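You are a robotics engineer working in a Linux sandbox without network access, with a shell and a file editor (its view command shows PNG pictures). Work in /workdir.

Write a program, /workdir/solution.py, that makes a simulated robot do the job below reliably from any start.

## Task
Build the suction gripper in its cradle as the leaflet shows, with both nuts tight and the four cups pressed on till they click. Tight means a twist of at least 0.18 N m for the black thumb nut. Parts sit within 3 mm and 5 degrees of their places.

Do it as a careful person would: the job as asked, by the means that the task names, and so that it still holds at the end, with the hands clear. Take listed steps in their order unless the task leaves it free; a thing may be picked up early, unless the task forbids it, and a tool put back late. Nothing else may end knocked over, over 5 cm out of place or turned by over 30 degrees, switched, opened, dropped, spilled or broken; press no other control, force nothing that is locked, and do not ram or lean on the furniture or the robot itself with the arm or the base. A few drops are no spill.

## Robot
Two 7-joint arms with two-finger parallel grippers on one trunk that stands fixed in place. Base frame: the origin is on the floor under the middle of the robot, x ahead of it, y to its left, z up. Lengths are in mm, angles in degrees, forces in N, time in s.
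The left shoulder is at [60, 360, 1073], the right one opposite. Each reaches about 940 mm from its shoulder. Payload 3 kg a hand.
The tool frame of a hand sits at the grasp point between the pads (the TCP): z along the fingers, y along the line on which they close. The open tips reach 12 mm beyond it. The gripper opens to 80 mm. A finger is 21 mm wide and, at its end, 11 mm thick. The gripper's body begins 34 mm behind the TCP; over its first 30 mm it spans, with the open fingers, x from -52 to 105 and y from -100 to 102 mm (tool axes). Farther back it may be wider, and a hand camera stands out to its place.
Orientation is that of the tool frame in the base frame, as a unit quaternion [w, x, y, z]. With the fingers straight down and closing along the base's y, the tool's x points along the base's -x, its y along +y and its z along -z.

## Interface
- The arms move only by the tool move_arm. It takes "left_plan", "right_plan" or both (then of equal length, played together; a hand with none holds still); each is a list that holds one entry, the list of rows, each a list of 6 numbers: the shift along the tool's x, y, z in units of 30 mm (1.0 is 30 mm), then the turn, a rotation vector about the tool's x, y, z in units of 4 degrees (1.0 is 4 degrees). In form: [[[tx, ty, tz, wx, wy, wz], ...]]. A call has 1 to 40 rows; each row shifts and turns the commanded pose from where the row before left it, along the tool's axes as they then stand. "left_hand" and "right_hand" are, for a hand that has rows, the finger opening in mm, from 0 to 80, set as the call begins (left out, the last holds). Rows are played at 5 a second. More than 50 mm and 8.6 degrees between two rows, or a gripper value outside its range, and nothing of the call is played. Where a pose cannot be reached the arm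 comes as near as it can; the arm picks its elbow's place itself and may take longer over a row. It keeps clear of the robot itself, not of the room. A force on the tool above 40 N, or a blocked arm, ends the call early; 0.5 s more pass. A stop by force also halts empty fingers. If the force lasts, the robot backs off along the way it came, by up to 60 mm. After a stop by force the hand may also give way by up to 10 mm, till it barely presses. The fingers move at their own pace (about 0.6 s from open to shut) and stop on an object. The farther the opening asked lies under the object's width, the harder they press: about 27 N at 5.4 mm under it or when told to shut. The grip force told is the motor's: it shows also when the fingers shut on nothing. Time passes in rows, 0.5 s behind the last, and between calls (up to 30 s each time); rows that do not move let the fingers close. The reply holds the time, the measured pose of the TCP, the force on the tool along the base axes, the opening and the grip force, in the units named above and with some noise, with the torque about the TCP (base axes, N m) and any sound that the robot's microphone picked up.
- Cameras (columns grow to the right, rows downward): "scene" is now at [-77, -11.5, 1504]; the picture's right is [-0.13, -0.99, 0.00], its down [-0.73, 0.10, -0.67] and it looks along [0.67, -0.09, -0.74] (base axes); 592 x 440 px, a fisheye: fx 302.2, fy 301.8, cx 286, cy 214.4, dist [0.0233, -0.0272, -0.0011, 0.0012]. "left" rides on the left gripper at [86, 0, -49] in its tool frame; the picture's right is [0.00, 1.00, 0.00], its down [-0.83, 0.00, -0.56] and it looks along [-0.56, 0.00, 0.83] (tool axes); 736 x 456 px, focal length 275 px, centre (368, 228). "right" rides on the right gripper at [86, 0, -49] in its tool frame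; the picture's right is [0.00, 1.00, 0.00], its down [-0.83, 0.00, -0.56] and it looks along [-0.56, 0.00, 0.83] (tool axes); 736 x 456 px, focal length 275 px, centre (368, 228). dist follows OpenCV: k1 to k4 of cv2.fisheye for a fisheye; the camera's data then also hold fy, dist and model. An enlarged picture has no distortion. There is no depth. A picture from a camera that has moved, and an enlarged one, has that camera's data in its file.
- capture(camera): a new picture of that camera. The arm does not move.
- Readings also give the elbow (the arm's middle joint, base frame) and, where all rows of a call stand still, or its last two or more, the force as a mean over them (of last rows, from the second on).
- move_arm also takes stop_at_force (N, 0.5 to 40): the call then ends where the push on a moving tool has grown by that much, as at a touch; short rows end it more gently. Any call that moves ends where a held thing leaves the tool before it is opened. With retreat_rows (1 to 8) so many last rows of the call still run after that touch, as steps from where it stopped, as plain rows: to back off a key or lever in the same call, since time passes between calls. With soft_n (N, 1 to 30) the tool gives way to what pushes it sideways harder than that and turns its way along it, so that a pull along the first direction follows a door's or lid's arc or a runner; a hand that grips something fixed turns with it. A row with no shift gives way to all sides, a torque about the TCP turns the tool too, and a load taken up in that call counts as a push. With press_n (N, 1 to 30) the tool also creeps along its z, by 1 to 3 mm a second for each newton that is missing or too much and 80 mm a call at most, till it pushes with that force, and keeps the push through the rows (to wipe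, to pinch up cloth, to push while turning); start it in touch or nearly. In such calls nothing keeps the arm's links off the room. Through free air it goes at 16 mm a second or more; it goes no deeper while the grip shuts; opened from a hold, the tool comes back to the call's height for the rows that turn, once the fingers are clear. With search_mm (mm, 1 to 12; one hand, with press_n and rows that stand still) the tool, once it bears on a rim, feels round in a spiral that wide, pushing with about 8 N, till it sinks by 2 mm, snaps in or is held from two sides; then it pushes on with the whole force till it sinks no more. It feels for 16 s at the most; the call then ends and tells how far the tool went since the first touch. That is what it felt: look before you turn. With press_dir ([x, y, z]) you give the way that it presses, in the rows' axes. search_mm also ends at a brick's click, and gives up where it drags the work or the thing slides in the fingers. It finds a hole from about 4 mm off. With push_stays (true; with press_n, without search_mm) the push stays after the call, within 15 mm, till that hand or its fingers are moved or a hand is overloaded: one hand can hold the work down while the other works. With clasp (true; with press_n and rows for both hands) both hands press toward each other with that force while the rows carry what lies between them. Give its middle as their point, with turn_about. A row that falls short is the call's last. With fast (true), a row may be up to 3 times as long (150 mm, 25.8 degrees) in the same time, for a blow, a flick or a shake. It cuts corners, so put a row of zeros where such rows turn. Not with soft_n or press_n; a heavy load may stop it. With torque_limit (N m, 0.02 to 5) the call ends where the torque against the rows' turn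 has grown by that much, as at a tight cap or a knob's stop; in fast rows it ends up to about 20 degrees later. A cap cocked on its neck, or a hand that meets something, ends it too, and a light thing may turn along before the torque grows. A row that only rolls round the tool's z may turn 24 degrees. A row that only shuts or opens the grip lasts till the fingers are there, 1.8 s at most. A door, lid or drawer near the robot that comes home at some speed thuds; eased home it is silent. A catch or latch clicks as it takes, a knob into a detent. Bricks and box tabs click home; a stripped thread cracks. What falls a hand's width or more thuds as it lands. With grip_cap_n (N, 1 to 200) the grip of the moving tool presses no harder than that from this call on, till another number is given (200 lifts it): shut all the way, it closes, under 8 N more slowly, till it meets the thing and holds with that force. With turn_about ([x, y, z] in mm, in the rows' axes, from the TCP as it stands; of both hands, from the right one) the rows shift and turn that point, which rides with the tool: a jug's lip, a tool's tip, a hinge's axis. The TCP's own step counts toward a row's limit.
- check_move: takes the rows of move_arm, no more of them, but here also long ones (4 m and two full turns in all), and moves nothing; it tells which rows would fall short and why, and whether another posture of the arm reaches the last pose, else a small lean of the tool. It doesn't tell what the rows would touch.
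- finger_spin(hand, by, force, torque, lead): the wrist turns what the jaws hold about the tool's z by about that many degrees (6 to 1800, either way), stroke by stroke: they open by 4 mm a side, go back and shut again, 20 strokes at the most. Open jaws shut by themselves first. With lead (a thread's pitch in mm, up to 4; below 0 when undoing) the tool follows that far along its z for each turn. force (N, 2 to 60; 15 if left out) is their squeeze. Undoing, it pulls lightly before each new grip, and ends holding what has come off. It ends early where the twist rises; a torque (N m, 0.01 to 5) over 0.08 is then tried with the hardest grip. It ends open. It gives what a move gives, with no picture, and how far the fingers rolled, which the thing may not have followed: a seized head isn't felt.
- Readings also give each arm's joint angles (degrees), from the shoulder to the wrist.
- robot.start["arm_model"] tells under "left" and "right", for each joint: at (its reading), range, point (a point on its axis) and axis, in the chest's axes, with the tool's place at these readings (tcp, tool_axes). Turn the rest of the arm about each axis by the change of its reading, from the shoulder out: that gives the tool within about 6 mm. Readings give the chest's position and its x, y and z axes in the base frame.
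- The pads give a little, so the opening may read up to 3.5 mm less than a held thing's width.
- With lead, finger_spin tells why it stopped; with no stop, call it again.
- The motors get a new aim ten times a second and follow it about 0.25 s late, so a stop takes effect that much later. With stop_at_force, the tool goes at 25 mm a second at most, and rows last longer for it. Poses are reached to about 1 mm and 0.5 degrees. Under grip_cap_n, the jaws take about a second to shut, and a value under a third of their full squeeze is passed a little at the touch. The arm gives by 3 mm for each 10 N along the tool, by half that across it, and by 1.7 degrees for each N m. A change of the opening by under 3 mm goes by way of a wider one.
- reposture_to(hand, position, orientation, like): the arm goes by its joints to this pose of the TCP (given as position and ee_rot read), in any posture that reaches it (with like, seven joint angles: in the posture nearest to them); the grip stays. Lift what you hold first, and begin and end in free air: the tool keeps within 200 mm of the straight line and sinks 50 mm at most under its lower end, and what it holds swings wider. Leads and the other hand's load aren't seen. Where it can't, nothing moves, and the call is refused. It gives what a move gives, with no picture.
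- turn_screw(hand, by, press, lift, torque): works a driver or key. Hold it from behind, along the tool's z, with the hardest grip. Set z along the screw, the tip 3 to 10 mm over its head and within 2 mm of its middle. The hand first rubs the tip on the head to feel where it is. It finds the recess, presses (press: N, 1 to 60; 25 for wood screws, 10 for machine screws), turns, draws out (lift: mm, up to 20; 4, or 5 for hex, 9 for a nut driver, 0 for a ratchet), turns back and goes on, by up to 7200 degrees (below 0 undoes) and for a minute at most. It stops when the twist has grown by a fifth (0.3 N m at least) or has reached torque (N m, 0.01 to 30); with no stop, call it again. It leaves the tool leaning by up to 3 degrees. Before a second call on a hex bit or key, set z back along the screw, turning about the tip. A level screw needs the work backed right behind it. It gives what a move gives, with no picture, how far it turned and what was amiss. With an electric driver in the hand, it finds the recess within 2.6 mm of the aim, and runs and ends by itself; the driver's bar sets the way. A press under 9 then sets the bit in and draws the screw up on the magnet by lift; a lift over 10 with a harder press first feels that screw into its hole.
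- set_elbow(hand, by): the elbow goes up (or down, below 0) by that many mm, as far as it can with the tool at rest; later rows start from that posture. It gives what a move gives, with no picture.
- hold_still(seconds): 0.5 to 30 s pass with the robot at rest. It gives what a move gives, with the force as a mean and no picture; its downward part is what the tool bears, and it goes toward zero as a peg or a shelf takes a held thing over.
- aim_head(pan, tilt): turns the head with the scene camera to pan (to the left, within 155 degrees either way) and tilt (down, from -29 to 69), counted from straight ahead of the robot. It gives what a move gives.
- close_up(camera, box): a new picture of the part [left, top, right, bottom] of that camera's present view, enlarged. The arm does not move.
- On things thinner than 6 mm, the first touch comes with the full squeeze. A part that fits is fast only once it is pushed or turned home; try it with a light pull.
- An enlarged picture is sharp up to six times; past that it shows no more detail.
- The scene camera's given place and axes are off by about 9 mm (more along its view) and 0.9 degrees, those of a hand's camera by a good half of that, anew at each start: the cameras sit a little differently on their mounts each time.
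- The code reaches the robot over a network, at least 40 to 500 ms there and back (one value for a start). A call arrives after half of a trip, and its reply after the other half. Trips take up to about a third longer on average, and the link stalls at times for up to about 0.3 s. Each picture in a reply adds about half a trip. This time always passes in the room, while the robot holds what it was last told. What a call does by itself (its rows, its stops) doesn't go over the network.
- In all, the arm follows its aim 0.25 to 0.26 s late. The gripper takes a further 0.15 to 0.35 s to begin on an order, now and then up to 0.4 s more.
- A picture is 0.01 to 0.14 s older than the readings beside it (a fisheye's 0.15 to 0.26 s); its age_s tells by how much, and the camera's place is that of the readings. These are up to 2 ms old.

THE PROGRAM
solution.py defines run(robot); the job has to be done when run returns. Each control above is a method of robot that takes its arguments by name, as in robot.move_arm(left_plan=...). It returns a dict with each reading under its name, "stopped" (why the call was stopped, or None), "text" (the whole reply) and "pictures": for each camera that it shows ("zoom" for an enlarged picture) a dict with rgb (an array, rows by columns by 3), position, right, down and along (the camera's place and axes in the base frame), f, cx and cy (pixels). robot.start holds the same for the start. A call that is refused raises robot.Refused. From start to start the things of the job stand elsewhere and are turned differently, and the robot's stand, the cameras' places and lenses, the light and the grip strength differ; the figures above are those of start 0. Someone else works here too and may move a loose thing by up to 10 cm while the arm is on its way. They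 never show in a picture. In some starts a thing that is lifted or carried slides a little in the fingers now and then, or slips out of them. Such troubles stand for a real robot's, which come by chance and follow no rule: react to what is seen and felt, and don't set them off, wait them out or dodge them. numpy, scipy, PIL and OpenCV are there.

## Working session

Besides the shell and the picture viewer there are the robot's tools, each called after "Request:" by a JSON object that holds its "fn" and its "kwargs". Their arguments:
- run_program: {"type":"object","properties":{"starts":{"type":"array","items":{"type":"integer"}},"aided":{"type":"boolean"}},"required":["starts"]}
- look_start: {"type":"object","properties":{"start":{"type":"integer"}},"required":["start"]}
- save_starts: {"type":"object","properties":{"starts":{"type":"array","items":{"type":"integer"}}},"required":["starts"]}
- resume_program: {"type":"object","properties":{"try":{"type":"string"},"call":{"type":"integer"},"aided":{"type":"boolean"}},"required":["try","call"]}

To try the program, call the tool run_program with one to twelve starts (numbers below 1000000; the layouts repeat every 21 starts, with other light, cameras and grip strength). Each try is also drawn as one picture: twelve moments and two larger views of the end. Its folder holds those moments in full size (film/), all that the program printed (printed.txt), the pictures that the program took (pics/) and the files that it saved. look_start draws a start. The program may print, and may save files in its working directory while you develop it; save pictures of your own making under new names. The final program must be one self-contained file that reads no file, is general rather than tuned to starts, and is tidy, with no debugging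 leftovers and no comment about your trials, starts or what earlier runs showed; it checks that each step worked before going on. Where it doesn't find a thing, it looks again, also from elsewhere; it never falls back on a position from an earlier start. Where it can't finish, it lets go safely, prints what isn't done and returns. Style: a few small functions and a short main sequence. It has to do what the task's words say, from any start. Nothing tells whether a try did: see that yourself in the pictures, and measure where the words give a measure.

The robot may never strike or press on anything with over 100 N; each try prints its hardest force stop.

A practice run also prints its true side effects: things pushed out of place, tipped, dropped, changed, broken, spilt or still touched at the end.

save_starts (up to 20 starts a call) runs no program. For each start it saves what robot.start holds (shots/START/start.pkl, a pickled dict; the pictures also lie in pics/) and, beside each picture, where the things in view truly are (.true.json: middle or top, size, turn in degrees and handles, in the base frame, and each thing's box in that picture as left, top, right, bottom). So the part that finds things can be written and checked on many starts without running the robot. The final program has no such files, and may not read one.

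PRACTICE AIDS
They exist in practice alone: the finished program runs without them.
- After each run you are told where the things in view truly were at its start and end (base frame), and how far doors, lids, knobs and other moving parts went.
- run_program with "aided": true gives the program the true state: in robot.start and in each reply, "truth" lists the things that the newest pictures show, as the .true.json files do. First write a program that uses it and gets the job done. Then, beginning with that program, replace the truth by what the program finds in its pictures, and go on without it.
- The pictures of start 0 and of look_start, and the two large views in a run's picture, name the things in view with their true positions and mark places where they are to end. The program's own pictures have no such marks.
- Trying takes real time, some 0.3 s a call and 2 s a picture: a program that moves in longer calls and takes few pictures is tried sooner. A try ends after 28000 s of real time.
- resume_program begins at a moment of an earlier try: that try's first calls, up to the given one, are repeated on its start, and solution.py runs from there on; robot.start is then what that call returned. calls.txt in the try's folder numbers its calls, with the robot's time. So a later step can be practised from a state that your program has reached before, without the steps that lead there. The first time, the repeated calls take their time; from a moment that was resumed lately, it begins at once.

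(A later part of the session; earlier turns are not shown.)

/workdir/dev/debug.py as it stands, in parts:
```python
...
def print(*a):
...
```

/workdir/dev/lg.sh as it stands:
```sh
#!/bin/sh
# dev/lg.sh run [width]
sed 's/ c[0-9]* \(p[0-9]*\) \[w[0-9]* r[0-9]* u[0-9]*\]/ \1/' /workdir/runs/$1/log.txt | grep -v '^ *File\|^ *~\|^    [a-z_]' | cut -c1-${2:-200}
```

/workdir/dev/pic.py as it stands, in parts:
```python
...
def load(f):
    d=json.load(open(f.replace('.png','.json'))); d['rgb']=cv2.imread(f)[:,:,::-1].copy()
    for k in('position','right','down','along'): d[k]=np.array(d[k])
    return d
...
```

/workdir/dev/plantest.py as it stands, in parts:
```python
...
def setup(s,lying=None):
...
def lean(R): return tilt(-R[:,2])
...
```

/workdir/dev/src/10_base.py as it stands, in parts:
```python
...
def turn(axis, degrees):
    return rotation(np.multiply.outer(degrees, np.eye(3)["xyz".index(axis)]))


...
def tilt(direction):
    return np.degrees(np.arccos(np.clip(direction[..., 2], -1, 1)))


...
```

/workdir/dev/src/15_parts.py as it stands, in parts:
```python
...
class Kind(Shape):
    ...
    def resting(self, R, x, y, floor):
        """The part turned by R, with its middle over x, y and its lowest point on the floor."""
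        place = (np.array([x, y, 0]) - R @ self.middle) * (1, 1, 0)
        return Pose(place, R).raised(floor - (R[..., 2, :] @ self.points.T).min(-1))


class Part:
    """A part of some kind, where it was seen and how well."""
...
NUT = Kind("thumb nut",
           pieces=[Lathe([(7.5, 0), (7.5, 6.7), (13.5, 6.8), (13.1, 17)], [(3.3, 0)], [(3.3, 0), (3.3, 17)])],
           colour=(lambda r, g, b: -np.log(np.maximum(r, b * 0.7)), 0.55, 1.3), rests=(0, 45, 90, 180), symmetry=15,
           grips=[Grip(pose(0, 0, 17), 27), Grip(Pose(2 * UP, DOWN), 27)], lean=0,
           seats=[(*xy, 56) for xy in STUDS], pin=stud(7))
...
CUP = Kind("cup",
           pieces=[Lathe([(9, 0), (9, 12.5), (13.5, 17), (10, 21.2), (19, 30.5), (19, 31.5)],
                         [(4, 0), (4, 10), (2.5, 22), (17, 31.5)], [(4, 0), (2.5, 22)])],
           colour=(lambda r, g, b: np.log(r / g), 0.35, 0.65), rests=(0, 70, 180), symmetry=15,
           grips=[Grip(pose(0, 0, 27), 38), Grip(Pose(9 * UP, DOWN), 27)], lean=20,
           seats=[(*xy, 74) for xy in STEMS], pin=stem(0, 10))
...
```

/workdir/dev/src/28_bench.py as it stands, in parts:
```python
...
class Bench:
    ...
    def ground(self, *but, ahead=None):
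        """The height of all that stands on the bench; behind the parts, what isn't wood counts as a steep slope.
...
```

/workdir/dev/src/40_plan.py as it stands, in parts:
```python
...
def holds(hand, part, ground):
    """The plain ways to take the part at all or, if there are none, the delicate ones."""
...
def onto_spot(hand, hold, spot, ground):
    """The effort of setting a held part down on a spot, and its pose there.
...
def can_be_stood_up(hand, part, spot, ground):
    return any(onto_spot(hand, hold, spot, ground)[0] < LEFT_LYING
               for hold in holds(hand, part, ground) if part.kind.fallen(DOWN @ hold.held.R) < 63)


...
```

```bash
cd /workdir; for s in 5 12; do echo == $s; grep -n "cup \|PLAN\|Trying\|RESURVEY\|unmoved" runs/019_start$s/log.txt | grep -v "cup bar" | cut -c1-200 | head -70; done
```

```text
== 5
2: 163 c66 p32 [w400 r217 u58] locate cup 0.88 2 [ 925.58 -396.78  755.71] 0.12 T:cup 926,-397,756 t0
3: 176 c70 p34 [w420 r233 u60] locate cup 0.92 2 [ 705.23 -362.63  755.91] 0.21 T:cup 705,-363,756 t0
4: 188 c74 p36 [w436 r248 u61] locate cup 0.86 2 [ 753.6  -226.82  755.89] 0.50 T:cup 753,-227,756 t0
5: 200 c78 p38 [w454 r264 u63] locate cup 0.86 2 [ 894.96 -197.45  755.95] 1.22 T:cup 895,-197,756 t0
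13: 303 c108 p52 [w587 r379 u75] PLAN cup right [ 804. -440.] from 925,-396 e69 lean29 roll-42 slack8 open56
14: 308 c110 p53 [w594 r385 u76] unmoved 0.83 [-0.42  0.07  0.32] T:cup 926,-397,756 t0
18: 335 c121 p55 [w624 r413 u77] locate cup 0.89 2 [ 804.79 -439.56  755.8 ] 0.42 T:cup 805,-440,756 t0
19: 335 c121 p55 [w630 r413 u80] PLAN cup right [ 708. -296.] from 894,-197 e63 lean20 roll-40 slack4 open56
20: 345 c123 p56 [w640 r422 u80] unmoved 0.09 [0.02 0.02 0.02] T:cup 927,-235,756 t180
21: 345 c123 p56 [w640 r422 u80] Trying again: the cup has been moved.
22: 367 c132 p60 [w668 r446 u84] locate cup 0.84 2 [ 926.83 -235.32  756.  ] 179.66 T:cup 927,-235,756 t180
23: 367 c132 p60 [w672 r446 u87] PLAN cup right [ 708. -536.] from 926,-235 e558 lean39 roll126 slack8 open45
24: 374 c134 p61 [w678 r452 u87] unmoved 0.89 [-0.24 -0.1   0.79] T:cup 927,-235,756 t180
28: 409 c146 p63 [w722 r492 u89] locate cup 0.85 2 [ 709.61 -534.16  756.11] 179.78 T:cup 709,-534,756 t180
29: 409 c146 p63 [w729 r492 u96] PLAN cup right [ 636. -512.] from 709,-534 e465 lean0 roll0 slack121 open45
30: 421 c148 p64 [w739 r503 u96] unmoved 0.83 [-0.26 -0.2   0.66] T:cup 709,-534,756 t180
34: 448 c159 p66 [w772 r533 u98] locate cup 0.82 2 [ 636.36 -512.95  755.74] 179.72 T:cup 636,-513,756 t180
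35: 448 c159 p66 [w783 r533 u106] PLAN cup right [ 708. -536.] from 636,-512 e465 lean0 roll0 slack196 open45
36: 462 c161 p67 [w793 r543 u106] unmoved 0.84 [-0.28 -0.12  0.54] T:cup 636,-513,756 t180
40: 489 c172 p69 [w823 r570 u109] locate cup 0.85 2 [ 707.87 -537.38  756.06] 179.84 None
41: 489 c172 p69 [w832 r570 u115] PLAN cup right [ 660. -512.] from 707,-537 e465 lean0 roll0 slack122 open45
42: 501 c174 p70 [w842 r580 u115] unmoved 0.85 [-0.12 -0.07  0.54] None
46: 528 c185 p72 [w872 r607 u118] locate cup 0.85 2 [ 660.32 -511.6   755.94] 179.86 T:cup 660,-512,756 t180
47: 528 c185 p72 [w879 r607 u124] PLAN cup right [ 708. -536.] from 660,-511 e465 lean0 roll0 slack173 open45
48: 540 c187 p73 [w889 r617 u125] unmoved 0.84 [-0.17 -0.11  0.56] T:cup 660,-512,756 t180
52: 567 c198 p75 [w920 r644 u127] locate cup 0.83 2 [ 708.36 -535.24  755.81] 179.95 None
53: 567 c198 p75 [w927 r644 u134] PLAN cup right [ 636. -512.] from 708,-535 e465 lean0 roll0 slack122 open45
54: 580 c200 p76 [w937 r653 u134] unmoved 0.83 [-0.14 -0.38  0.6 ] None
58: 607 c211 p78 [w969 r683 u137] locate cup 0.82 2 [ 635.01 -512.46  755.87] 179.89 T:cup 635,-513,756 t180
59: 607 c211 p78 [w976 r683 u143] PLAN cup right [ 708. -536.] from 635,-512 e465 lean0 roll0 slack197 open45
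60: 620 c213 p79 [w987 r694 u143] unmoved 0.84 [-0.27 -0.42  0.63] T:cup 635,-513,756 t180
64: 647 c224 p81 [w1018 r723 u146] locate cup 0.84 2 [ 707.04 -535.84  755.8 ] 179.69 T:cup 707,-536,756 t180
65: 647 c224 p81 [w1026 r723 u154] PLAN cup right [ 636. -512.] from 707,-535 e465 lean0 roll0 slack124 open45
66: 661 c226 p82 [w1038 r734 u154] unmoved 0.84 [-0.34 -0.64  0.52] T:cup 707,-536,756 t180
70: 688 c237 p84 [w1067 r761 u157] locate cup 0.85 2 [ 637.07 -511.62  755.79] 179.84 None
71: 688 c237 p84 [w1075 r761 u164] PLAN cup right [ 708. -536.] from 637,-511 e465 lean0 roll0 slack196 open45
72: 702 c239 p85 [w1086 r772 u164] unmoved 0.83 [-0.36 -0.28  0.43] None
76: 728 c250 p87 [w1116 r799 u167] locate cup 0.83 2 [ 708.73 -535.75  756.08] 179.79 None
77: 728 c250 p87 [w1123 r799 u174] PLAN cup right [ 636. -512.] from 708,-535 e465 lean0 roll0 slack122 open45
78: 741 c252 p88 [w1134 r810 u174] unmoved 0.84 [-0.12 -0.33  0.6 ] None
82: 769 c263 p90 [w1162 r836 u177] locate cup 0.82 2 [ 635.26 -512.13  755.73] 179.64 T:cup 635,-512,756 t180
83: 769 c263 p90 [w1170 r836 u184] PLAN cup right [ 708. -536.] from 635,-512 e465 lean0 roll0 slack198 open45
84: 782 c265 p91 [w1181 r847 u184] unmoved 0.84 [-0.23 -0.26  0.5 ] T:cup 635,-512,756 t180
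88: 810 c276 p93 [w1209 r873 u186] locate cup 0.84 2 [ 707.75 -535.03  755.85] 179.78 None
89: 810 c276 p93 [w1215 r873 u192] PLAN cup right [ 636. -512.] from 707,-535 e465 lean0 roll0 slack123 open45
90: 821 c278 p94 [w1224 r882 u192] unmoved 0.84 [ 0.01 -0.27  0.54] None
94: 848 c289 p96 [w1252 r908 u194] locate cup 0.83 2 [ 636.61 -511.47  755.76] 179.92 None
95: 848 c289 p96 [w1259 r908 u202] PLAN cup right [ 708. -536.] from 636,-511 e465 lean0 roll0 slack196 open45
96: 861 c291 p97 [w1268 r916 u202] unmoved 0.84 [-0.23 -0.35  0.53] None
100: 888 c302 p99 [w1296 r942 u204] locate cup 0.84 2 [ 708.83 -536.4   755.9 ] 179.83 None
101: 888 c302 p99 [w1304 r942 u212] PLAN cup right [ 660. -512.] from 708,-536 e465 lean0 roll0 slack121 open45
102: 902 c304 p100 [w1315 r952 u212] unmoved 0.83 [-0.09 -0.36  0.6 ] None
106: 929 c315 p102 [w1345 r980 u215] locate cup 0.86 2 [ 658.64 -511.06  755.82] 179.71 None
107: 929 c315 p102 [w1352 r980 u222] PLAN cup right [ 708. -536.] from 658,-511 e465 lean0 roll0 slack176 open45
108: 942 c317 p103 [w1362 r990 u222] unmoved 0.85 [-0.23 -0.38  0.35] None
112: 969 c328 p105 [w1391 r1016 u224] locate cup 0.80 2 [ 708.15 -535.42  756.  ] 179.55 T:cup 708,-536,756 t180
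113: 969 c328 p105 [w1399 r1016 u232] PLAN cup right [ 636. -512.] from 708,-535 e465 lean0 roll0 slack123 open45
114: 982 c330 p106 [w1408 r1025 u232] unmoved 0.83 [-0.07 -0.59  0.45] T:cup 708,-536,756 t180
118:1009 c341 p108 [w1438 r1053 u235] locate cup 0.82 2 [ 635.12 -511.92  755.92] 179.79 T:cup 635,-512,756 t180
119:1009 c341 p108 [w1449 r1053 u244] PLAN cup right [ 708. -536.] from 635,-511 e465 lean0 roll0 slack198 open45
120:1024 c343 p109 [w1460 r1063 u244] unmoved 0.84 [-0.17 -0.32  0.41] T:cup 635,-512,756 t180
124:1053 c354 p111 [w1489 r1089 u246] locate cup 0.84 2 [ 708.3  -534.92  755.82] 179.96 T:cup 708,-535,756 t180
125:1053 c354 p111 [w1499 r1089 u254] PLAN cup right [ 636. -512.] from 708,-534 e465 lean0 roll0 slack122 open45
126:1066 c356 p112 [w1509 r1099 u255] unmoved 0.83 [-0.24 -0.36  0.58] T:cup 708,-535,756 t180
130:1094 c367 p114 [w1538 r1125 u257] locate cup 0.83 2 [ 635.23 -512.79  755.65] 179.48 T:cup 635,-513,756 t180
131:1094 c367 p114 [w1548 r1125 u265] PLAN cup right [ 708. -536.] from 635,-512 e465 lean0 roll0 slack199 open45
132:1108 c369 p115 [w1558 r1135 u265] unmoved 0.83 [-0.25 -0.43  0.22] T:cup 635,-513,756 t180
136:1136 c380 p117 [w1587 r1160 u268] locate cup 0.84 2 [ 709.86 -535.73  755.93] 179.71 None
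137:1136 c380 p117 [w1593 r1160 u274] PLAN cup right [ 636. -512.] from 709,-535 e465 lean0 roll0 slack121 open45
138:1148 c382 p118 [w1603 r1170 u274] unmoved 0.83 [-0.35 -0.44  0.31] None
== 12
1: 145 c62 p30 [w384 r197 u54] locate cup 0.89 2 [ 599.03 -301.28  754.54] 0.15 T:cup 599,-301,756 t0
3: 169 c70 p34 [w418 r229 u57] locate cup 0.89 2 [ 931.31 -205.28  754.17] 0.25 T:cup 931,-205,756 t0
4: 181 c74 p36 [w434 r243 u58] locate cup 0.86 2 [ 882.78 -122.02  754.84] 1.26 T:cup 883,-122,756 t0
6: 206 c82 p40 [w469 r274 u62] locate cup 0.90 2 [585.8  -57.43 754.41] 0.18 T:cup 586,-58,756 t0
13: 294 c108 p52 [w571 r359 u74] PLAN cup right [ 756. -344.] from 931,-205 e118 lean40 roll124 slack8 open56
14: 301 c110 p53 [w579 r367 u74] unmoved 0.94 [ 0.01 -0.07  0.03] T:cup 931,-205,756 t0
18: 331 c121 p55 [w615 r400 u75] locate cup 0.85 2 [ 755.01 -343.01  754.49] 0.63 T:cup 755,-343,756 t0
19: 331 c121 p55 [w616 r400 u77] PLAN cup right [ 780. -440.] from 882,-122 e65 lean29 roll-46 slack17 open56
20: 339 c123 p56 [w626 r409 u77] unmoved 0.17 [-0.09  0.09 -0.16] T:cup 929,-34,756 t180
21: 339 c123 p56 [w626 r409 u77] Trying again: the cup has been moved.
22: 362 c132 p60 [w656 r436 u81] locate cup 0.83 2 [929.4  -33.41 754.22] 179.87 T:cup 929,-34,756 t180
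24: 369 c134 p61 [w668 r443 u84] unmoved 0.70 [-0.15 -0.59 -1.03] T:bar 741,-113,760 t0
31: 419 c152 p66 [w730 r496 u90] unmoved 0.75 [ 0.52  0.11 -0.26] T:bar 655,440,760 t0
39: 469 c173 p72 [w791 r553 u94] unmoved 0.81 [-0.21 -0.12  0.  ] T:bar 685,-81,760 t0
45: 507 c187 p75 [w839 r594 u100] PLAN thumb nut left (0,78,56) from 621,270 e6 lean0 roll-5 slack221 open45
47: 522 c193 p78 [w857 r610 u100] unmoved 0.78 [0.32 0.16 0.26] T:nut 622,270,748 t0
56: 729 c210 p81 [w1123 r874 u103] PLAN thumb nut right (0,-78,56) from 607,-206 e9 lean0 roll0 slack222 open45
58: 743 c216 p84 [w1140 r890 u104] unmoved 0.76 [-0.22 -0.47 -0.42] T:nut 607,-207,748 t0
67: 954 c233 p87 [w1403 r1149 u108] PLAN sleeve left (-60,78,56) from 548,227 e5 lean0 roll0 slack282 open34
69: 968 c239 p90 [w1419 r1163 u109] unmoved 0.90 [ 0.34  0.25 -0.05] T:eve 549,227,749 t0
75:1002 c253 p93 [w1464 r1203 u114] PLAN sleeve left (60,78,56) from 718,241 e6 lean0 roll-34 slack123 open34
77:1016 c259 p96 [w1480 r1218 u115] unmoved 0.83 [-0.16 -0.09  0.12] T:eve 718,241,749 t0
83:1049 c273 p99 [w1524 r1259 u118] PLAN sleeve left (-60,-78,56) from 780,370 e17 lean0 roll29 slack74 open34
85:1065 c279 p102 [w1540 r1273 u119] unmoved 0.88 [ 0.28  0.49 -0.02] T:eve 781,370,757 t0
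91:1111 c295 p105 [w1591 r1321 u122] PLAN sleeve right (60,-78,56) from 612,175 e69 lean20 roll76 slack53 open34
93:1124 c301 p108 [w1604 r1333 u123] unmoved 0.88 [ 0.12  0.16 -0.04] T:eve 612,176,749 t0
99:1158 c315 p111 [w1648 r1373 u126] PLAN cup right (-60,-78,74) from 585,-57 e4 lean0 roll0 slack187 open56
101:1172 c321 p114 [w1664 r1388 u127] unmoved 0.90 [-0.12 -0.51 -0.56] T:cup 586,-58,756 t0
104:1184 c326 p115 [w1677 r1400 u128] load 0.77 [-0.28  0.29  0.58 -0.47 -1.16 -0.  ] [653.01   3.84 853.07] T:cup 653,4,853 t1
108:1206 c336 p117 [w1705 r1427 u129] on_pin cup 0.82 [-59.62 -78.    73.98] 0.24 -0.14 T:cup 654,5,830 t0
109:1206 c336 p117 [w1707 r1427 u130] PLAN cup right (-60,78,74) from 599,-301 e24 lean0 roll-6 slack250 open56
111:1221 c342 p120 [w1722 r1441 u131] unmoved 0.91 [-0.28 -0.14 -0.53] T:cup 599,-301,756 t0
114:1242 c348 p121 [w1746 r1463 u133] load 0.83 [-0.25 -0.28  0.46  0.27 -0.4  -0.  ] [653.31 159.8  851.69] T:cup 653,160,852 t1
118:1264 c358 p123 [w1778 r1494 u134] on_pin cup 0.85 [-61.15  77.41  73.77] 0.35 -0.14 T:cup 653,160,830 t0
119:1264 c358 p123 [w1779 r1494 u135] PLAN cup right (60,-78,74) from 755,-343 e34 lean9 roll-1 slack122 open56
121:1278 c364 p126 [w1798 r1512 u136] unmoved 0.90 [ 0.04 -0.47 -0.56] T:cup 755,-343,756 t0
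124:1296 c370 p127 [w1819 r1531 u137] load 0.79 [ 0.2   0.37  0.31 -0.6  -0.09  0.03] [773.27   3.7  851.8 ] T:cup 773,4,852 t0
128:1318 c380 p129 [w1850 r1562 u138] on_pin cup 0.81 [ 60.52 -78.89  73.66] 0.28 -0.15 T:cup 774,4,830 t0
129:1318 c380 p129 [w1852 r1562 u140] RESURVEY [(cup,[929 -33],1.00,180)]
130:1384 c422 p149 [w1937 r1638 u147] locate cup 0.84 2 [929.33 -33.74 754.52] 179.83 T:cup 929,-34,756 t180
131:1384 c422 p149 [w1938 r1638 u149] RESURVEY [(cup,[929 -34],1.00,180)]
132:1463 c464 p169 [w2040 r1732 u157] locate cup 0.83 2 [929.34 -33.56 754.39] 179.94 T:cup 929,-34,756 t180
133:1463 c464 p169 [w2041 r1732 u158] Not finished: no cup was found within reach.
```

```bash
cd /workdir; for d in runs/01[6789]_*; do [ -f $d/log.txt ] && grep -B2 -A3 "has been moved" $d/log.txt | grep "PLAN\|unmoved\|locate" | sed "s/ c[0-9]* p[0-9]* \[[^]]*\]//; s|^|${d#runs/} |" | cut -c1-150; done
```

```text
017_start14  266 unmoved 0.10 [ 0.12  0.07 -0.01] T:bar 602,-168,760 t0
017_start14  306 locate cup bar 0.68 2 [ 601.73 -168.44  758.94] 0.96 T:bar 602,-168,760 t0
017_start14  306 PLAN cup bar right ((0,-78,44),None,25,0,59,216)
017_start3  190 unmoved 0.12 [ 0.03 -0.18  0.08] T:bar 657,-188,760 t0
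017_start3  224 locate cup bar 0.65 2 [ 657.5  -187.65  759.63] 0.88 T:bar 657,-188,760 t0
017_start3  224 PLAN cup bar right ((0,-78,44),None,12,0,-59,170)
018_start17  984 unmoved 0.06 [ 0. -0.  0.] T:eve 902,518,749 t0
018_start17 1014 locate sleeve 0.86 3 [902.65 517.86 748.19] 0.42 T:eve 902,518,749 t0
018_start17 1014 PLAN sleeve left [804. 520.] e66 lean29 roll34 slack13 open34
018_start17 1024 unmoved 0.86 [-0.08  0.2  -0.44] T:eve 902,518,749 t0
018_start3  970 unmoved 0.07 [ 0. -0. -0.] T:eve 595,28,749 t0
018_start3 1000 locate sleeve 0.84 2 [595.56  27.82 748.53] 0.83 T:eve 595,28,749 t0
018_start3 1016 locate sleeve 0.85 3 [586.82 261.82 748.54] 0.29 T:eve 587,262,749 t0
018_start3 1016 PLAN sleeve left (60,78,56) e10 lean0 roll-4 slack253 open34
018_start7  830 unmoved 0.06 [0. 0. 0.] T:eve 585,-148,749 t0
018_start7  857 locate sleeve 0.83 4 [ 584.97 -147.97  747.55] 1.59 T:eve 585,-148,749 t0
018_start7  857 PLAN sleeve right (-60,-78,56) e7 lean0 roll-66 slack224 open34
019_start11  456 unmoved 0.07 [ 0.09 -0.1   0.04] T:bar 635,219,760 t0
019_start11  481 locate cup bar 0.72 2 [634.39 218.76 759.24] 0.45 T:bar 635,219,760 t0
019_start11  481 PLAN cup bar left (0,78,44) from 634,218 e25 lean0 roll28 slack199 open40
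019_start12  331 PLAN cup right [ 780. -440.] from 882,-122 e65 lean29 roll-46 slack17 open56
019_start12  339 unmoved 0.17 [-0.09  0.09 -0.16] T:cup 929,-34,756 t180
019_start12  362 locate cup 0.83 2 [929.4  -33.41 754.22] 179.87 T:cup 929,-34,756 t180
019_start12  362 PLAN cup bar right [684. -80.] from 740,-112 e18 lean0 roll42 slack130 open26
019_start12  369 unmoved 0.70 [-0.15 -0.59 -1.03] T:bar 741,-113,760 t0
019_start14 1096 unmoved 0.08 [-0.01 -0.   -0.01] T:eve 776,264,757 t0
019_start14 1124 locate sleeve 0.86 3 [776.25 264.33 756.11] 0.69 T:eve 776,264,757 t0
019_start14 1124 PLAN sleeve left (60,-78,56) from 776,264 e57 lean20 roll-52 slack59 open34
019_start2  372 unmoved 0.06 [-0.01  0.    0.01] T:eve 600,194,749 t0
019_start2  395 locate cup bar 0.76 2 [666.76 334.85 759.11] 0.08 T:bar 667,335,760 t0
019_start2  395 PLAN cup bar left (0,78,44) from 666,334 e16 lean0 roll5 slack184 open40
019_start5  335 PLAN cup right [ 708. -296.] from 894,-197 e63 lean20 roll-40 slack4 open56
019_start5  345 unmoved 0.09 [0.02 0.02 0.02] T:cup 927,-235,756 t180
019_start5  367 locate cup 0.84 2 [ 926.83 -235.32  756.  ] 179.66 T:cup 927,-235,756 t180
019_start5  367 PLAN cup right [ 708. -536.] from 926,-235 e558 lean39 roll126 slack8 open45
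019_start5  374 unmoved 0.89 [-0.24 -0.1   0.79] T:cup 927,-235,756 t180
019_start6 1261 unmoved 0.08 [-0.   -0.01  0.01] T:eve 610,334,749 t0
019_start6 1286 locate sleeve 0.88 2 [610.03 333.82 749.2 ] 0.18 T:eve 610,334,749 t0
019_start6 1286 PLAN sleeve left (-60,-78,56) from 610,333 e15 lean0 roll2 slack239 open34
019_start9  928 unmoved 0.07 [-0. -0.  0.] T:eve 596,160,749 t0
019_start9  954 locate sleeve 0.84 3 [595.55 160.32 747.85] 1.11 T:eve 596,160,749 t0
019_start9  964 PLAN sleeve right (-60,78,56) from 595,160 e4 lean0 roll0 slack46 open34
```

```bash
cd /workdir; for d in runs/01[789]_*; do [ -f $d/log.txt ] && grep -B3 -A4 "left the fingers" $d/log.txt | grep "PLAN\|left the\|locate\|heard" | sed "s/ c[0-9]* p[0-9]* \[[^]]*\]//; s|^|${d#runs/} |" | cut -c1-170; done
```

```text
017_start3  252    ! stopped in row 8 (right hand): the held thing left the tool; the commanded pose is now the measured one
017_start3  252 Trying again: the cup bar has left the fingers.
017_start6  246    ! stopped in row 12 (left hand): the held thing left the tool; the commanded pose is now the measured one
017_start6  246 Trying again: the cup bar has left the fingers.
017_start6  318 locate cup bar 0.77 2 [685.96 214.38 759.51] 0.47 T:bar 686,215,760 t0
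017_start6  318 PLAN cup bar left ((0,78,44),None,9,0,25,150)
017_start6  347    ! stopped in row 7 (left hand): the held thing left the tool; the commanded pose is now the measured one
017_start6  347 Trying again: the cup bar has left the fingers.
017_start6  412 locate cup bar 0.78 2 [684.59 213.35 759.73] 0.55 T:bar 684,214,760 t0
017_start6  412 PLAN cup bar left ((0,78,44),None,9,0,26,151)
017_start7  221    ! stopped in row 8 (left hand): the held thing left the tool; the commanded pose is now the measured one
017_start7  221 Trying again: the cup bar has left the fingers.
017_start7  291 locate cup bar 0.70 2 [669.78 146.04 759.49] 0.22 T:bar 670,146,760 t0
017_start7  291 PLAN cup bar left ((0,78,44),None,14,0,-41,146)
017_start7  499 Trying again: the thumb nut has left the fingers.
017_start7  566 locate thumb nut 0.64 2 [ 650.23 -412.03  747.96] 0.90 T:nut 650,-412,748 t0
017_start7  566 PLAN thumb nut right ((0,-78,56),None,9,0,5,199)
018_start10  888    ! heard: thud
018_start10  888    ! stopped in row 15 (left hand): the held thing left the tool; the commanded pose is now the measured one
018_start10  888 Trying again: the sleeve has left the fingers.
018_start10  938 locate sleeve 0.84 4 [924.48 286.93 748.65] 0.35 T:eve 925,287,749 t0
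018_start10  938 PLAN sleeve left [804. 400.] e90 lean29 roll-130 slack4 open34
018_start5  246    ! stopped in row 8 (left hand): the held thing left the tool; the commanded pose is now the measured one
018_start5  246 Trying again: the cup bar has left the fingers.
018_start5  289 locate cup bar 0.74 2 [660.87 200.33 758.26] 0.93 T:bar 661,200,760 t0
018_start5  289 PLAN cup bar left (0,78,44) e12 lean0 roll43 slack169 open40
018_start5 1134    ! heard: thud
018_start5 1134    ! stopped in row 12 (right hand): the held thing left the tool; the commanded pose is now the measured one
018_start5 1134 Trying again: the sleeve has left the fingers.
018_start5 1189 locate sleeve 0 0 None None T:eve 688,55,805 t0
018_start7 1292    ! stopped in row 13 (right hand): the held thing left the tool; the commanded pose is now the measured one
018_start7 1292 Trying again: the cup has left the fingers.
018_start7 1344 locate cup 0.88 2 [ 921.75 -493.3   754.49] 0.27 T:cup 921,-493,756 t0
018_start7 1344 PLAN cup right [ 804. -560.] e87 lean40 roll-21 slack9 open56
019_start19 1038 PLAN thumb nut left [756. 544.] from 952,270 e612 lean45 roll-119 slack1 open45
019_start19 1051 Trying again: the thumb nut has left the fingers.
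019_start19 1091 locate thumb nut 0.66 4 [966.47 270.23 751.71] 46.08 T:nut 963,271,756 t122
019_start2 1301    ! heard: thud
019_start2 1301    ! stopped in row 22 (right hand): the held thing left the tool; the commanded pose is now the measured one
019_start2 1301 Trying again: the cup has left the fingers.
019_start2 1346 locate cup 0.39 2 [ 802.21 -269.38  754.69] 70.39 T:cup 798,-270,761 t159
019_start4  319    ! stopped in row 18 (left hand): the held thing left the tool; the commanded pose is now the measured one
019_start4  319 Trying again: the sleeve has left the fingers.
019_start4  356 locate sleeve 0.85 3 [794.   140.15 748.99] 0.40 T:eve 794,140,749 t0
019_start4  356 PLAN cup bar left (0,78,44) from 644,262 e11 lean0 roll15 slack198 open40
019_start5 1388    ! stopped in row 16 (right hand): the held thing left the tool; the commanded pose is now the measured one
019_start5 1388 Trying again: the cup has left the fingers.
019_start5 1423 locate cup 0.83 2 [ 654.01 -468.79  755.71] 0.43 T:cup 654,-469,756 t0
019_start5 1432 PLAN sleeve left [708. 280.] from 903,150 e93 lean39 roll-106 slack6 open34
019_start5 2477    ! stopped in row 20 (right hand): the held thing left the tool; the commanded pose is now the measured one
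019_start5 2477 Trying again: the cup has left the fingers.
019_start5 2523 locate cup 0.82 2 [ 760.88 -464.18  755.91] 179.83 T:cup 761,-464,756 t180
019_start5 2523 PLAN cup right [ 732. -536.] from 760,-464 e465 lean0 roll-6 slack86 open45
019_start6 1154    ! heard: thud
019_start6 1154    ! stopped in row 25 (left hand): the held thing left the tool; the commanded pose is now the measured one
019_start6 1154 Trying again: the sleeve has left the fingers.
019_start6 1206 locate sleeve 0.86 2 [770.76 214.75 748.  ] 89.44 T:eve 771,215,747 t90
019_start6 1206 PLAN sleeve left [684. 304.] from 770,214 e129 lean29 roll5 slack131 open34
```

```bash
cd /workdir; dev/lg.sh 019_start19 220 | sed -n '/PLAN thumb nut/,$p' | head -50; echo; grep -h -B3 " spin " runs/01[89]_*/log.txt | grep "load\|felt" | sed 's/ c[0-9]* p[0-9]* \[[^]]*\]//' | cut -c1-120 | paste - - | cut -c1-220 | head -60
```

```text
 559 p76 PLAN thumb nut left (0,78,56) from 650,247 e4 lean0 roll-4 slack189 open45
 568 p78 seat 0.88 [ 0.34  0.32 -0.13]
 572 p79 unmoved 0.82 [-0.09  0.02  0.03] T:nut 651,248,748 t0
 576 p79 grasp [ 0.64 -0.15  0.1 ] None
 579 p79 shut 26.90 33.90 [0.00 0.00 -0.10]
 585 p80 load 0.83 [-0.01  0.04  0.03  0.02 -0.52  0.  ] [713.24 162.29 826.77] T:nut 713,163,827 t0
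 590 p80   felt [0.29 0.11 5.94] [-0.30 -0.80 0.30] stopped
 655 p80 spin 1080.00 None [713.7 160.5 816.7]
 719 p80 spin 890.00 None [713.5 160.7 814.4]
 762 p80 spin 209.00 the twist at the wrist rose to the torque asked for [713.7 161.1 814. ]
 774 p82 on_pin thumb nut 0.81 [ 0.14 78.26 55.66] 0.29 -0.08 T:bar 714,161,804 t0
 778 p82 PLAN thumb nut right (0,-78,56) from 583,-221 e10 lean0 roll0 slack248 open45
 788 p84 seat 0.83 [ 0.52 -0.02  0.16]
 792 p85 unmoved 0.78 [ 0.59 -0.08  0.45] T:nut 584,-222,748 t0
 797 p85 grasp [-0.5   0.83  1.4 ] None
 798 p85 shut 27.00 33.80 [0.30 0.20 -0.30]
 808 p86 load 0.79 [ 0.05 -0.14 -1.23 -0.08  0.19  0.  ] [714.03   5.48 827.53] T:nut 714,6,826 t0
 813 p86   felt [-0.18 -0.28  7.47] [-1.50 -0.10 -3.20] stopped
 836 p86 spin 160.00 the grip shut on nothing [715.8   3.3 819. ]
 838 p86 spin 0.00 the jaws are shut, and hold nothing [715.8   3.3 819. ]
 840 p86 spin 0.00 the jaws are shut, and hold nothing [715.8   3.3 819. ]
 842 p86 spin 0.00 the jaws are shut, and hold nothing [715.8   3.2 819. ]
 855 p88 on_pin thumb nut 0.26 [  0.81 -79.94  56.29] 0.06 0.26 T:bar 715,5,804 t0
 855 p88 RESURVEY [(cup,[563 -49],1.00,0) (cup,[636 -104],1.00,0) (cup,[708 -80],1.00,0) (cup,[564 64],1.00,0) (eve,[594 287],1.00,0) (eve,[620 340],1.00,0) (eve,[700 364],1.00,0) (eve,[696 424],1.00,0)]
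 953 p108 locate thumb nut 0.70 4 [952.37 271.44 754.27] 90.90 T:nut 953,271,754 t90
 953 p108 RESURVEY [(cup,[563 -49],1.00,0) (cup,[636 -104],1.00,0) (cup,[708 -80],1.00,0) (cup,[564 64],1.00,0) (eve,[594 287],1.00,0) (eve,[620 340],1.00,0) (eve,[700 364],1.00,0) (eve,[696 424],1.00,0) (nut,[952 271],1
1038 p128 locate thumb nut 0.71 4 [952.46 270.92 754.38] 91.29 T:nut 953,271,754 t90
1038 p128 PLAN thumb nut left [756. 544.] from 952,270 e612 lean45 roll-119 slack1 open45
1046 p129 unmoved 0.81 [-0.23 -0.13 -0.01] T:nut 953,271,754 t90
1050 p129 grasp [ 1.19 -0.55 -0.41] None
1051 p129 Trying again: the thumb nut has left the fingers.
1091 p135 locate thumb nut 0.66 4 [966.47 270.23 751.71] 46.08 T:nut 963,271,756 t122
1091 p135 RESURVEY [(cup,[563 -49],1.00,0) (cup,[636 -104],1.00,0) (cup,[708 -80],1.00,0) (cup,[564 64],1.00,0) (eve,[594 287],1.00,0) (eve,[620 340],1.00,0) (eve,[700 364],1.00,0) (eve,[696 424],1.00,0) (nut,[966 270],1
1091 p135 Traceback (most recent call last):
              step=10 if load else 35, **options)
              ^^^^^^^^^^^^^^^^^^^^^^^^^^^^^^^^^^^
                                                                            ^^^^^^^^^^^^^^^^^^^^^^^^^^^^^^
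SystemError: debug cap


 304 load 0.78 [ 0.05  0.13 -0.3   0.02  0.33  0.  ] [713.66 -67.07 824.3 ] T:nut 714,-67,824 t0	 309   felt [-0.11  0.31  6.82] [-0.70 0.00 -1.00] stopped
 528 load 0.75 [ 0.11 -0.12 -0.94 -0.04  0.21  0.  ] [714.23  88.49 824.24] T:nut 714,88,823 t0	 533   felt [ 0.21 -0.03  7.3 ] [-1.40 0.60 1.50] stopped
 348 load 0.75 [-0.1   0.16 -0.59 -0.28 -0.26  0.  ] [714.01 160.87 825.59] T:nut 714,161,825 t2	 353   felt [0.21 0.   6.75] [0.10 -1.10 -0.20] stopped
 573 load 0.74 [-0.08 -0.13 -0.56 -0.17 -1.15 -0.  ] [714.04   3.45 826.16] T:nut 714,3,826 t1	 578   felt [ 0.64 -0.17  5.74] [-0.30 -0.10 0.40] stopped
 432 load 0.81 [-0.04 -0.08 -0.48 -0.05 -0.63  0.  ] [712.98  18.96 826.08] T:nut 713,19,826 t0	 439   felt [-0.25 -0.17  6.22] [-0.20 -0.10 0.60] stopped
 663 load 0.75 [ 0.06  0.14  0.07  0.12  0.05 -0.  ] [ 713.51 -136.97  824.63] T:nut 714,-137,825 t3	 670   felt [ 0.15 -0.25  6.17] [0.40 0.10 0.80] stopped
 359 load 0.76 [-0.03 -0.04  0.22 -0.14 -0.22 -0.  ] [714.68   4.3  826.68] T:nut 715,4,827 t1	 364   felt [ 0.16 -0.06  6.1 ] [-0.10 -1.10 -0.20] stopped
 599 load 0.74 [ 0.01 -0.11 -0.28 -0.11 -0.11  0.  ] [712.92 162.95 823.88] T:nut 713,163,823 t0	 605   felt [0.24 0.12 6.88] [0.50 0.20 -0.10] stopped
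 426 load 0.84 [-0.21  0.14 -0.42  0.02 -0.71  0.  ] [713.1  161.76 826.12] T:nut 713,161,826 t0	 431   felt [0.54 0.43 6.4 ] [0.60 -0.40 -0.10] stopped
 662 load 0.76 [ 0.08 -0.03 -1.06 -0.06 -0.02 -0.  ] [714.47   4.42 826.17] T:nut 715,5,825 t0	 666   felt [0.3  0.23 6.97] [-0.60 0.20 0.10] stopped
 377 load 0.75 [-0.    0.09 -1.49 -0.03 -0.12  0.  ] [712.78  19.12 826.08] T:nut 713,19,824 t0	 383   felt [0.62 0.04 7.01] [-0.70 0.10 0.60] stopped
 678 load 0.80 [ 0.06 -0.15  0.08  0.01  0.22  0.  ] [ 713.96 -136.71  822.91] T:nut 714,-136,823 t0	 685   felt [-0.21 -0.32  6.6 ] [-0.80 0.60 1.30] stopped
 432 load 0.79 [-0.05  0.07 -0.5  -0.05 -0.08  0.  ] [713.56 -68.09 824.2 ] T:nut 714,-68,824 t0	 438   felt [0.31 0.04 6.21] [-0.40 -1.10 0.60] stopped
 672 load 0.75 [-0.19  0.01 -1.09  0.03 -0.89  0.  ] [713.97  89.26 826.39] T:nut 714,90,826 t0	 678   felt [ 0.15 -0.27  6.  ] [0.20 0.90 -0.10] stopped
 385 load 0.76 [-0.25 -0.05  0.28  0.03 -0.5  -0.  ] [751.03  55.5  823.52] T:nut 751,55,824 t0	 391   felt [-0.5  -1.05  6.8 ] [0.30 0.60 0.60] stopped
 394   felt [0.5  0.25 7.  ] [0.20 0.40 0.00] stopped	 614 load 0.80 [ 0.02 -0.01  2.86 -0.07 -0.53  0.  ] [ 751.1  -102.15  825.03] T:nut 751,-102,824 t0
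 619   felt [0.36 0.23 6.45] [-1.40 -2.90 0.40] stopped	 379 load 0.75 [-0.01  0.05  0.84 -0.3  -0.55 -0.  ] [711.95 -50.4  824.46] T:nut 712,-50,824 t2
 385   felt [0.74 0.1  6.52] [-0.20 0.60 -0.50] stopped	 609 load 0.76 [-0.06 -0.01  0.8  -0.06 -0.38  0.  ] [ 714.23 -207.27  822.8 ] T:nut 714,-208,824 t0
 615   felt [ 0.09 -0.47  6.47] [0.50 1.70 1.30] stopped	 550 load 0.75 [-0.09  0.04 -0.28  0.07 -0.41 -0.  ] [714.1  -52.34 826.08] T:nut 714,-52,826 t1
 556   felt [-0.19  0.1   6.35] [0.40 -0.40 -0.20] stopped	 765 load 0.77 [ 0.02  0.03 -0.52  0.09 -0.08  0.  ] [ 714.19 -205.79  825.52] T:nut 714,-205,825 t0
 771   felt [ 0.09 -0.47  6.97] [0.10 0.10 0.40] stopped	 510 load 0.79 [-0.13 -0.21  0.73  0.01 -0.27 -0.  ] [714.71 160.03 825.97] T:nut 715,160,827 t0
 516   felt [ 0.37 -0.46  6.13] [-0.60 0.80 -0.10] stopped	 730 load 0.78 [ 0.02 -0.22  0.07 -0.08  0.01  0.  ] [714.72   5.52 825.43] T:nut 715,6,825 t0
 736   felt [ 0.61 -0.74  6.48] [-0.20 -0.70 0.40] stopped	 740   felt [-0.09  0.36  6.58] [0.60 0.30 0.60] stopped
 578 load 0.82 [-0.04 -0.16 -0.57 -0.11 -0.48  0.  ] [ 715.   -136.91  826.07] T:nut 715,-137,826 t0	 585   felt [0.53 0.13 6.57] [-0.50 0.30 0.40] stopped
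 798 load 0.82 [-0.08 -0.15 -0.62 -0.11 -0.32  0.  ] [713.19  19.71 826.42] T:nut 713,20,826 t0	 804   felt [-0.07 -0.09  6.51] [0.40 -0.60 -0.50] stopped
 535 load 0.77 [-0.18  0.15 -0.5  -0.06 -0.55  0.  ] [714.1  160.09 825.3 ] T:nut 714,160,825 t0	 540   felt [0.77 0.14 6.38] [0.20 0.50 0.60] stopped
 757 load 0.73 [-0.02 -0.1   0.16 -0.3  -0.26 -0.  ] [713.78   4.3  824.14] T:nut 714,4,825 t1	 762   felt [0.26 0.14 6.23] [-0.60 0.00 0.50] stopped
 509 load 0.78 [-0.12 -0.05  0.6  -0.08 -0.84 -0.  ] [714.71 -66.19 823.4 ] T:nut 714,-66,824 t0	 515   felt [-0.68  0.65  6.49] [0.50 -0.70 0.30] stopped
 518   felt [-0.18  0.65  6.59] [-0.10 -0.10 1.20] stopped	 739 load 0.77 [-0.06  0.03 -0.28  0.09 -0.07 -0.  ] [713.12  90.51 823.48] T:nut 713,90,823 t0
 745   felt [0.41 0.09 6.49] [-0.10 -0.40 0.00] stopped	 585 load 0.83 [-0.01  0.04  0.03  0.02 -0.52  0.  ] [713.24 162.29 826.77] T:nut 713,163,827 t0
 590   felt [0.29 0.11 5.94] [-0.30 -0.80 0.30] stopped	 808 load 0.79 [ 0.05 -0.14 -1.23 -0.08  0.19  0.  ] [714.03   5.48 827.53] T:nut 714,6,826 t0
 813   felt [-0.18 -0.28  7.47] [-1.50 -0.10 -3.20] stopped	 479 load 0.75 [-0.15 -0.08 -0.38 -0.08 -0.27  0.  ] [712.86  18.96 825.68] T:nut 713,19,826 t0
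 485   felt [0.13 0.37 6.54] [0.10 0.30 0.20] stopped	 697 load 0.79 [-0.05 -0.01 -0.38 -0.1  -0.38 -0.  ] [ 714.54 -136.32  825.18] T:nut 714,-136,825 t0
 703   felt [-0.22 -0.35  6.44] [1.30 0.20 -0.30] stopped	 501 load 0.75 [-0.1  -0.1  -0.82 -0.12 -0.25  0.  ] [713.28  89.7  825.72] T:nut 713,90,825 t1
 507   felt [0.35 0.32 6.66] [-0.40 -0.30 0.60] stopped	 729 load 0.80 [-0.19  0.01 -0.58 -0.03 -0.32  0.  ] [714.69 -66.19 826.08] T:nut 715,-66,826 t0
 734   felt [-0.14 -0.37  6.29] [-0.10 0.10 0.20] stopped	1613 load 0.75 [-0.11 -0.06 -0.82 -0.1  -0.3   0.  ] [749.62  54.17 827.02] T:nut 750,54,826 t0
1619   felt [-0.17  0.67  5.99] [0.40 -1.20 0.40] stopped	1844 load 0.82 [ 0.04 -0.11  5.05 -0.08 -0.26  0.  ] [749.17 -99.79 823.35] T:nut 749,-100,823 t0
1849   felt [0.04 0.21 5.58] [-0.70 -0.70 0.00] stopped	 622   felt [1.13 1.07 6.39] [-1.00 -0.30 0.60] stopped
 625   felt [-0.57 -0.93  6.29] [0.00 -0.70 0.80] stopped	 629   felt [0.13 0.67 6.69] [0.00 0.70 0.80] stopped
 836 load 0.77 [ 0.03 -0.17 -0.11  0.14 -0.25 -0.  ] [748.27 -30.15 823.71] T:nut 748,-30,824 t0	 843   felt [ 0.21 -0.    5.91] [-0.10 0.10 -0.80] stopped
 532 load 0.70 [-0.15 -0.12  0.76 -0.05 -1.   -0.  ] [713.4   18.72 825.34] T:nut 713,19,826 t0	 539   felt [0.47 0.56 5.67] [-0.70 0.00 1.50] stopped
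 771 load 0.80 [ 0.05 -0.15  0.12 -0.04 -0.39 -0.  ] [ 714.64 -136.18  824.68] T:nut 714,-137,825 t1	 777   felt [-0.17 -0.22  6.22] [0.30 0.20 0.20] stopped
 511 load 0.75 [ 0.    0.08 -0.51  0.05 -0.27 -0.  ] [712.04 -64.58 826.21] T:nut 712,-64,826 t0	 517   felt [-0.23 -0.18  6.5 ] [-0.40 -0.10 0.30] stopped
 731 load 0.74 [-0.05 -0.21 -0.   -0.05 -0.55 -0.  ] [713.48  88.87 824.7 ] T:nut 714,89,825 t0	 737   felt [ 0.28 -0.09  6.43] [-0.10 1.10 -0.20] stopped
```

```bash
cd /workdir; ls runs/019_start19 dev/exp; grep -n "finger_spin" -A1 runs/019_start19/calls.txt | cut -c1-400 | head -20
```

```text
dev/exp:
e1.py
e2.py
e3.py

runs/019_start19:
calls.txt
film.png
log.txt
printed.txt
solution.py
times.txt
views.jsonl
221:221 655.0 s finger_spin
222:222 718.6 s finger_spin
223:223 761.9 s finger_spin
224-224 763.8 s move_arm
--
245:245 836.0 s finger_spin
246:246 838.1 s finger_spin
247:247 840.2 s finger_spin
248:248 842.2 s finger_spin
249-249 843.6 s move_arm
```

```bash
cd /workdir; cp -r dev/src dev/src_019
cat > /tmp/inv.py <<'E'
exec(open('/workdir/dev/plantest.py').read().split("if __name__")[0])
b,hands=setup(5)
h=hands[1]
for K in (CUP,NUT):
  p=Part(K,K.resting(turn('x',180),708,-536,740)); b.loose.append(p)
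  g=b.ground(p)
  ws=holds(h,p,g)
  spot=np.array([660,-512,740.])
  for w in ws:
    e,t=onto_spot(h,w,spot,g)
    print(K.name,'w',w.width,'lean%.0f'%lean(w.tool.R),'e%.0f'%w.effort,'tcp z %.1f'%(w.tool.p[2]-740),'->',e,t and tilt(t.R[:,2]).round(), t and tilt(t.R[:,2])<135 and can_be_stood_up(h,Part(K,t),spot,g))
  b.loose.remove(p)
E
OMP_NUM_THREADS=1 python3 /tmp/inv.py
```

```text
cup w 27 lean30 e45 tcp z 26.1 -> 280.71168994280345 180.0 False
cup w 27 lean20 e35 tcp z 25.4 -> 270.03831367945145 180.0 False
cup w 27 lean10 e25 tcp z 24.1 -> 260.03831005719644 180.0 False
cup w 27 lean0 e15 tcp z 22.5 -> 250.03831005719655 180.0 False
cup w 27 lean10 e25 tcp z 24.1 -> 260.03831005719644 180.0 False
cup w 27 lean20 e35 tcp z 25.4 -> 270.03831367945145 180.0 False
cup w 27 lean30 e45 tcp z 26.1 -> 280.03831005719655 180.0 False
cup w 27 lean40 e56 tcp z 26.4 -> 290.03831005719655 180.0 False
thumb nut w 27 lean30 e45 tcp z 18.6 -> 280.71168994280345 180.0 False
thumb nut w 27 lean20 e35 tcp z 17.9 -> 270.03831367945145 180.0 False
thumb nut w 27 lean10 e25 tcp z 16.6 -> 260.03831005719644 180.0 False
thumb nut w 27 lean0 e15 tcp z 15.0 -> 250.03831005719655 180.0 False
thumb nut w 27 lean10 e25 tcp z 16.6 -> 260.03831005719644 180.0 False
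thumb nut w 27 lean20 e35 tcp z 17.9 -> 270.03831367945145 180.0 False
thumb nut w 27 lean30 e45 tcp z 18.6 -> 280.03831005719655 180.0 False
thumb nut w 27 lean40 e56 tcp z 18.9 -> 290.03831005719655 180.0 False
```

```bash
cd /workdir; cat dev/sub.py; python3 - <<'E'
import glob,json,collections
c=collections.Counter()
for f in glob.glob('shots/*/pics/*scene.true.json'):
    for t in json.load(open(f))['things']: c[t['name']]+=1
print(c)
E
cat dev/exp/e3.py | head -60
```

```text
def sub(f,a,b):
    s=open('/workdir/dev/src/'+f).read(); assert s.count(a)==1,(f,a,s.count(a)); open('/workdir/dev/src/'+f,'w').write(s.replace(a,b))
def between(f,a,z,b):
    s=open('/workdir/dev/src/'+f).read(); i=s.index(a); j=s.index(z,i) if z else len(s); open('/workdir/dev/src/'+f,'w').write(s[:i]+b+s[j:])
Counter({'white sleeve': 88, 'orange suction cup': 88, 'cup bar': 44, 'black thumb nut': 44, 'gripper beam': 20})


def _things(robot):
    t = robot.start["truth"]
    if isinstance(t, dict): t = sum((v["things"] if isinstance(v, dict) else v for v in t.values()), []) if "things" not in t else t["things"]
    return t


def _truth_near(p):
    t = _state.get("seen") or []
    if isinstance(t, dict): t = t.get("things") or sum((v["things"] if isinstance(v, dict) else v for v in t.values()), [])
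    return min(((round(float(np.linalg.norm(np.array(x["centre"]) - p))), x["name"], x["centre"], x["tilt"], x["yaw"]) for x in t), default=None)


def _setup(robot, name):
    bench = Bench()
    hands = [Hand(robot, bench, n) for n in ("left", "right")]
    hand = use(hands[name == "right"], hands)
    get_bearings(hand)
    bench.bare[:] = True
    return bench, hand


def _take(hand, kind, xy, yaw=0):
    part = Part(kind, pose(*xy, TABLE, yaw)); hand.bench.loose.append(part)
    part = locate(hand, part)
    plan = direct_plan(hand, part, kind.seats[1:2], hand.bench.ground(but=part))
    grasp(hand, part, plan.hold)
    return plan


def _mean(hand):
    hand.call(hand.robot.hold_still, seconds=1.0, goal=hand.aim)
    return np.array(hand.reading("contact_force"))


def _run(robot):
    x = robot.start["left_position"][0]
    d = min(((519.9, (1, 0)), (498.5, (0, 1)), (440.1, (-0.7, -0.7))), key=lambda e: abs(e[0] - x))[1]
    bench, hand = _setup(robot, "left")
    seat = measure_seat(hand, BAR, BAR.seats[1])
    _take(hand, BAR, (654, 284), 57)
    thread_on(hand, seat); let_go(hand)
    bench.mounted.append(on_pin(hand, BAR, seat))
    seat = measure_seat(hand, NUT, NUT.seats[1])
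    _take(hand, NUT, (612, 333))
    effort, target = onto_seat(hand, hand.load, seat, bench.ground())
    hand.travel((target @ hand.load.held.inverse()).raised(21))
    measure_load(hand)
    tool = target @ hand.load.held.inverse()
    for off in (4.5, 3.5, 3, 2.5, 2, 1.5, 1, 0):
        t = Pose(tool.p + (d[0] * off, d[1] * off, 0), tool.R)
        hand.move(t.raised(15), step=8)
        hand.move(t.raised(10), step=3)
        h, f0 = hand.pose.p - tool.p, _mean(hand)
        hand.feel(t.raised(-2), 1.5, 4)
        e = hand.pose.p - tool.p
        hand.move(hand.pose.raised(3), step=2)
        f1 = _mean(hand)
        log("CAP", off, "hover", h, "end", e, "lifted", hand.pose.p - tool.p, "f0", f0, "f1", f1)
```

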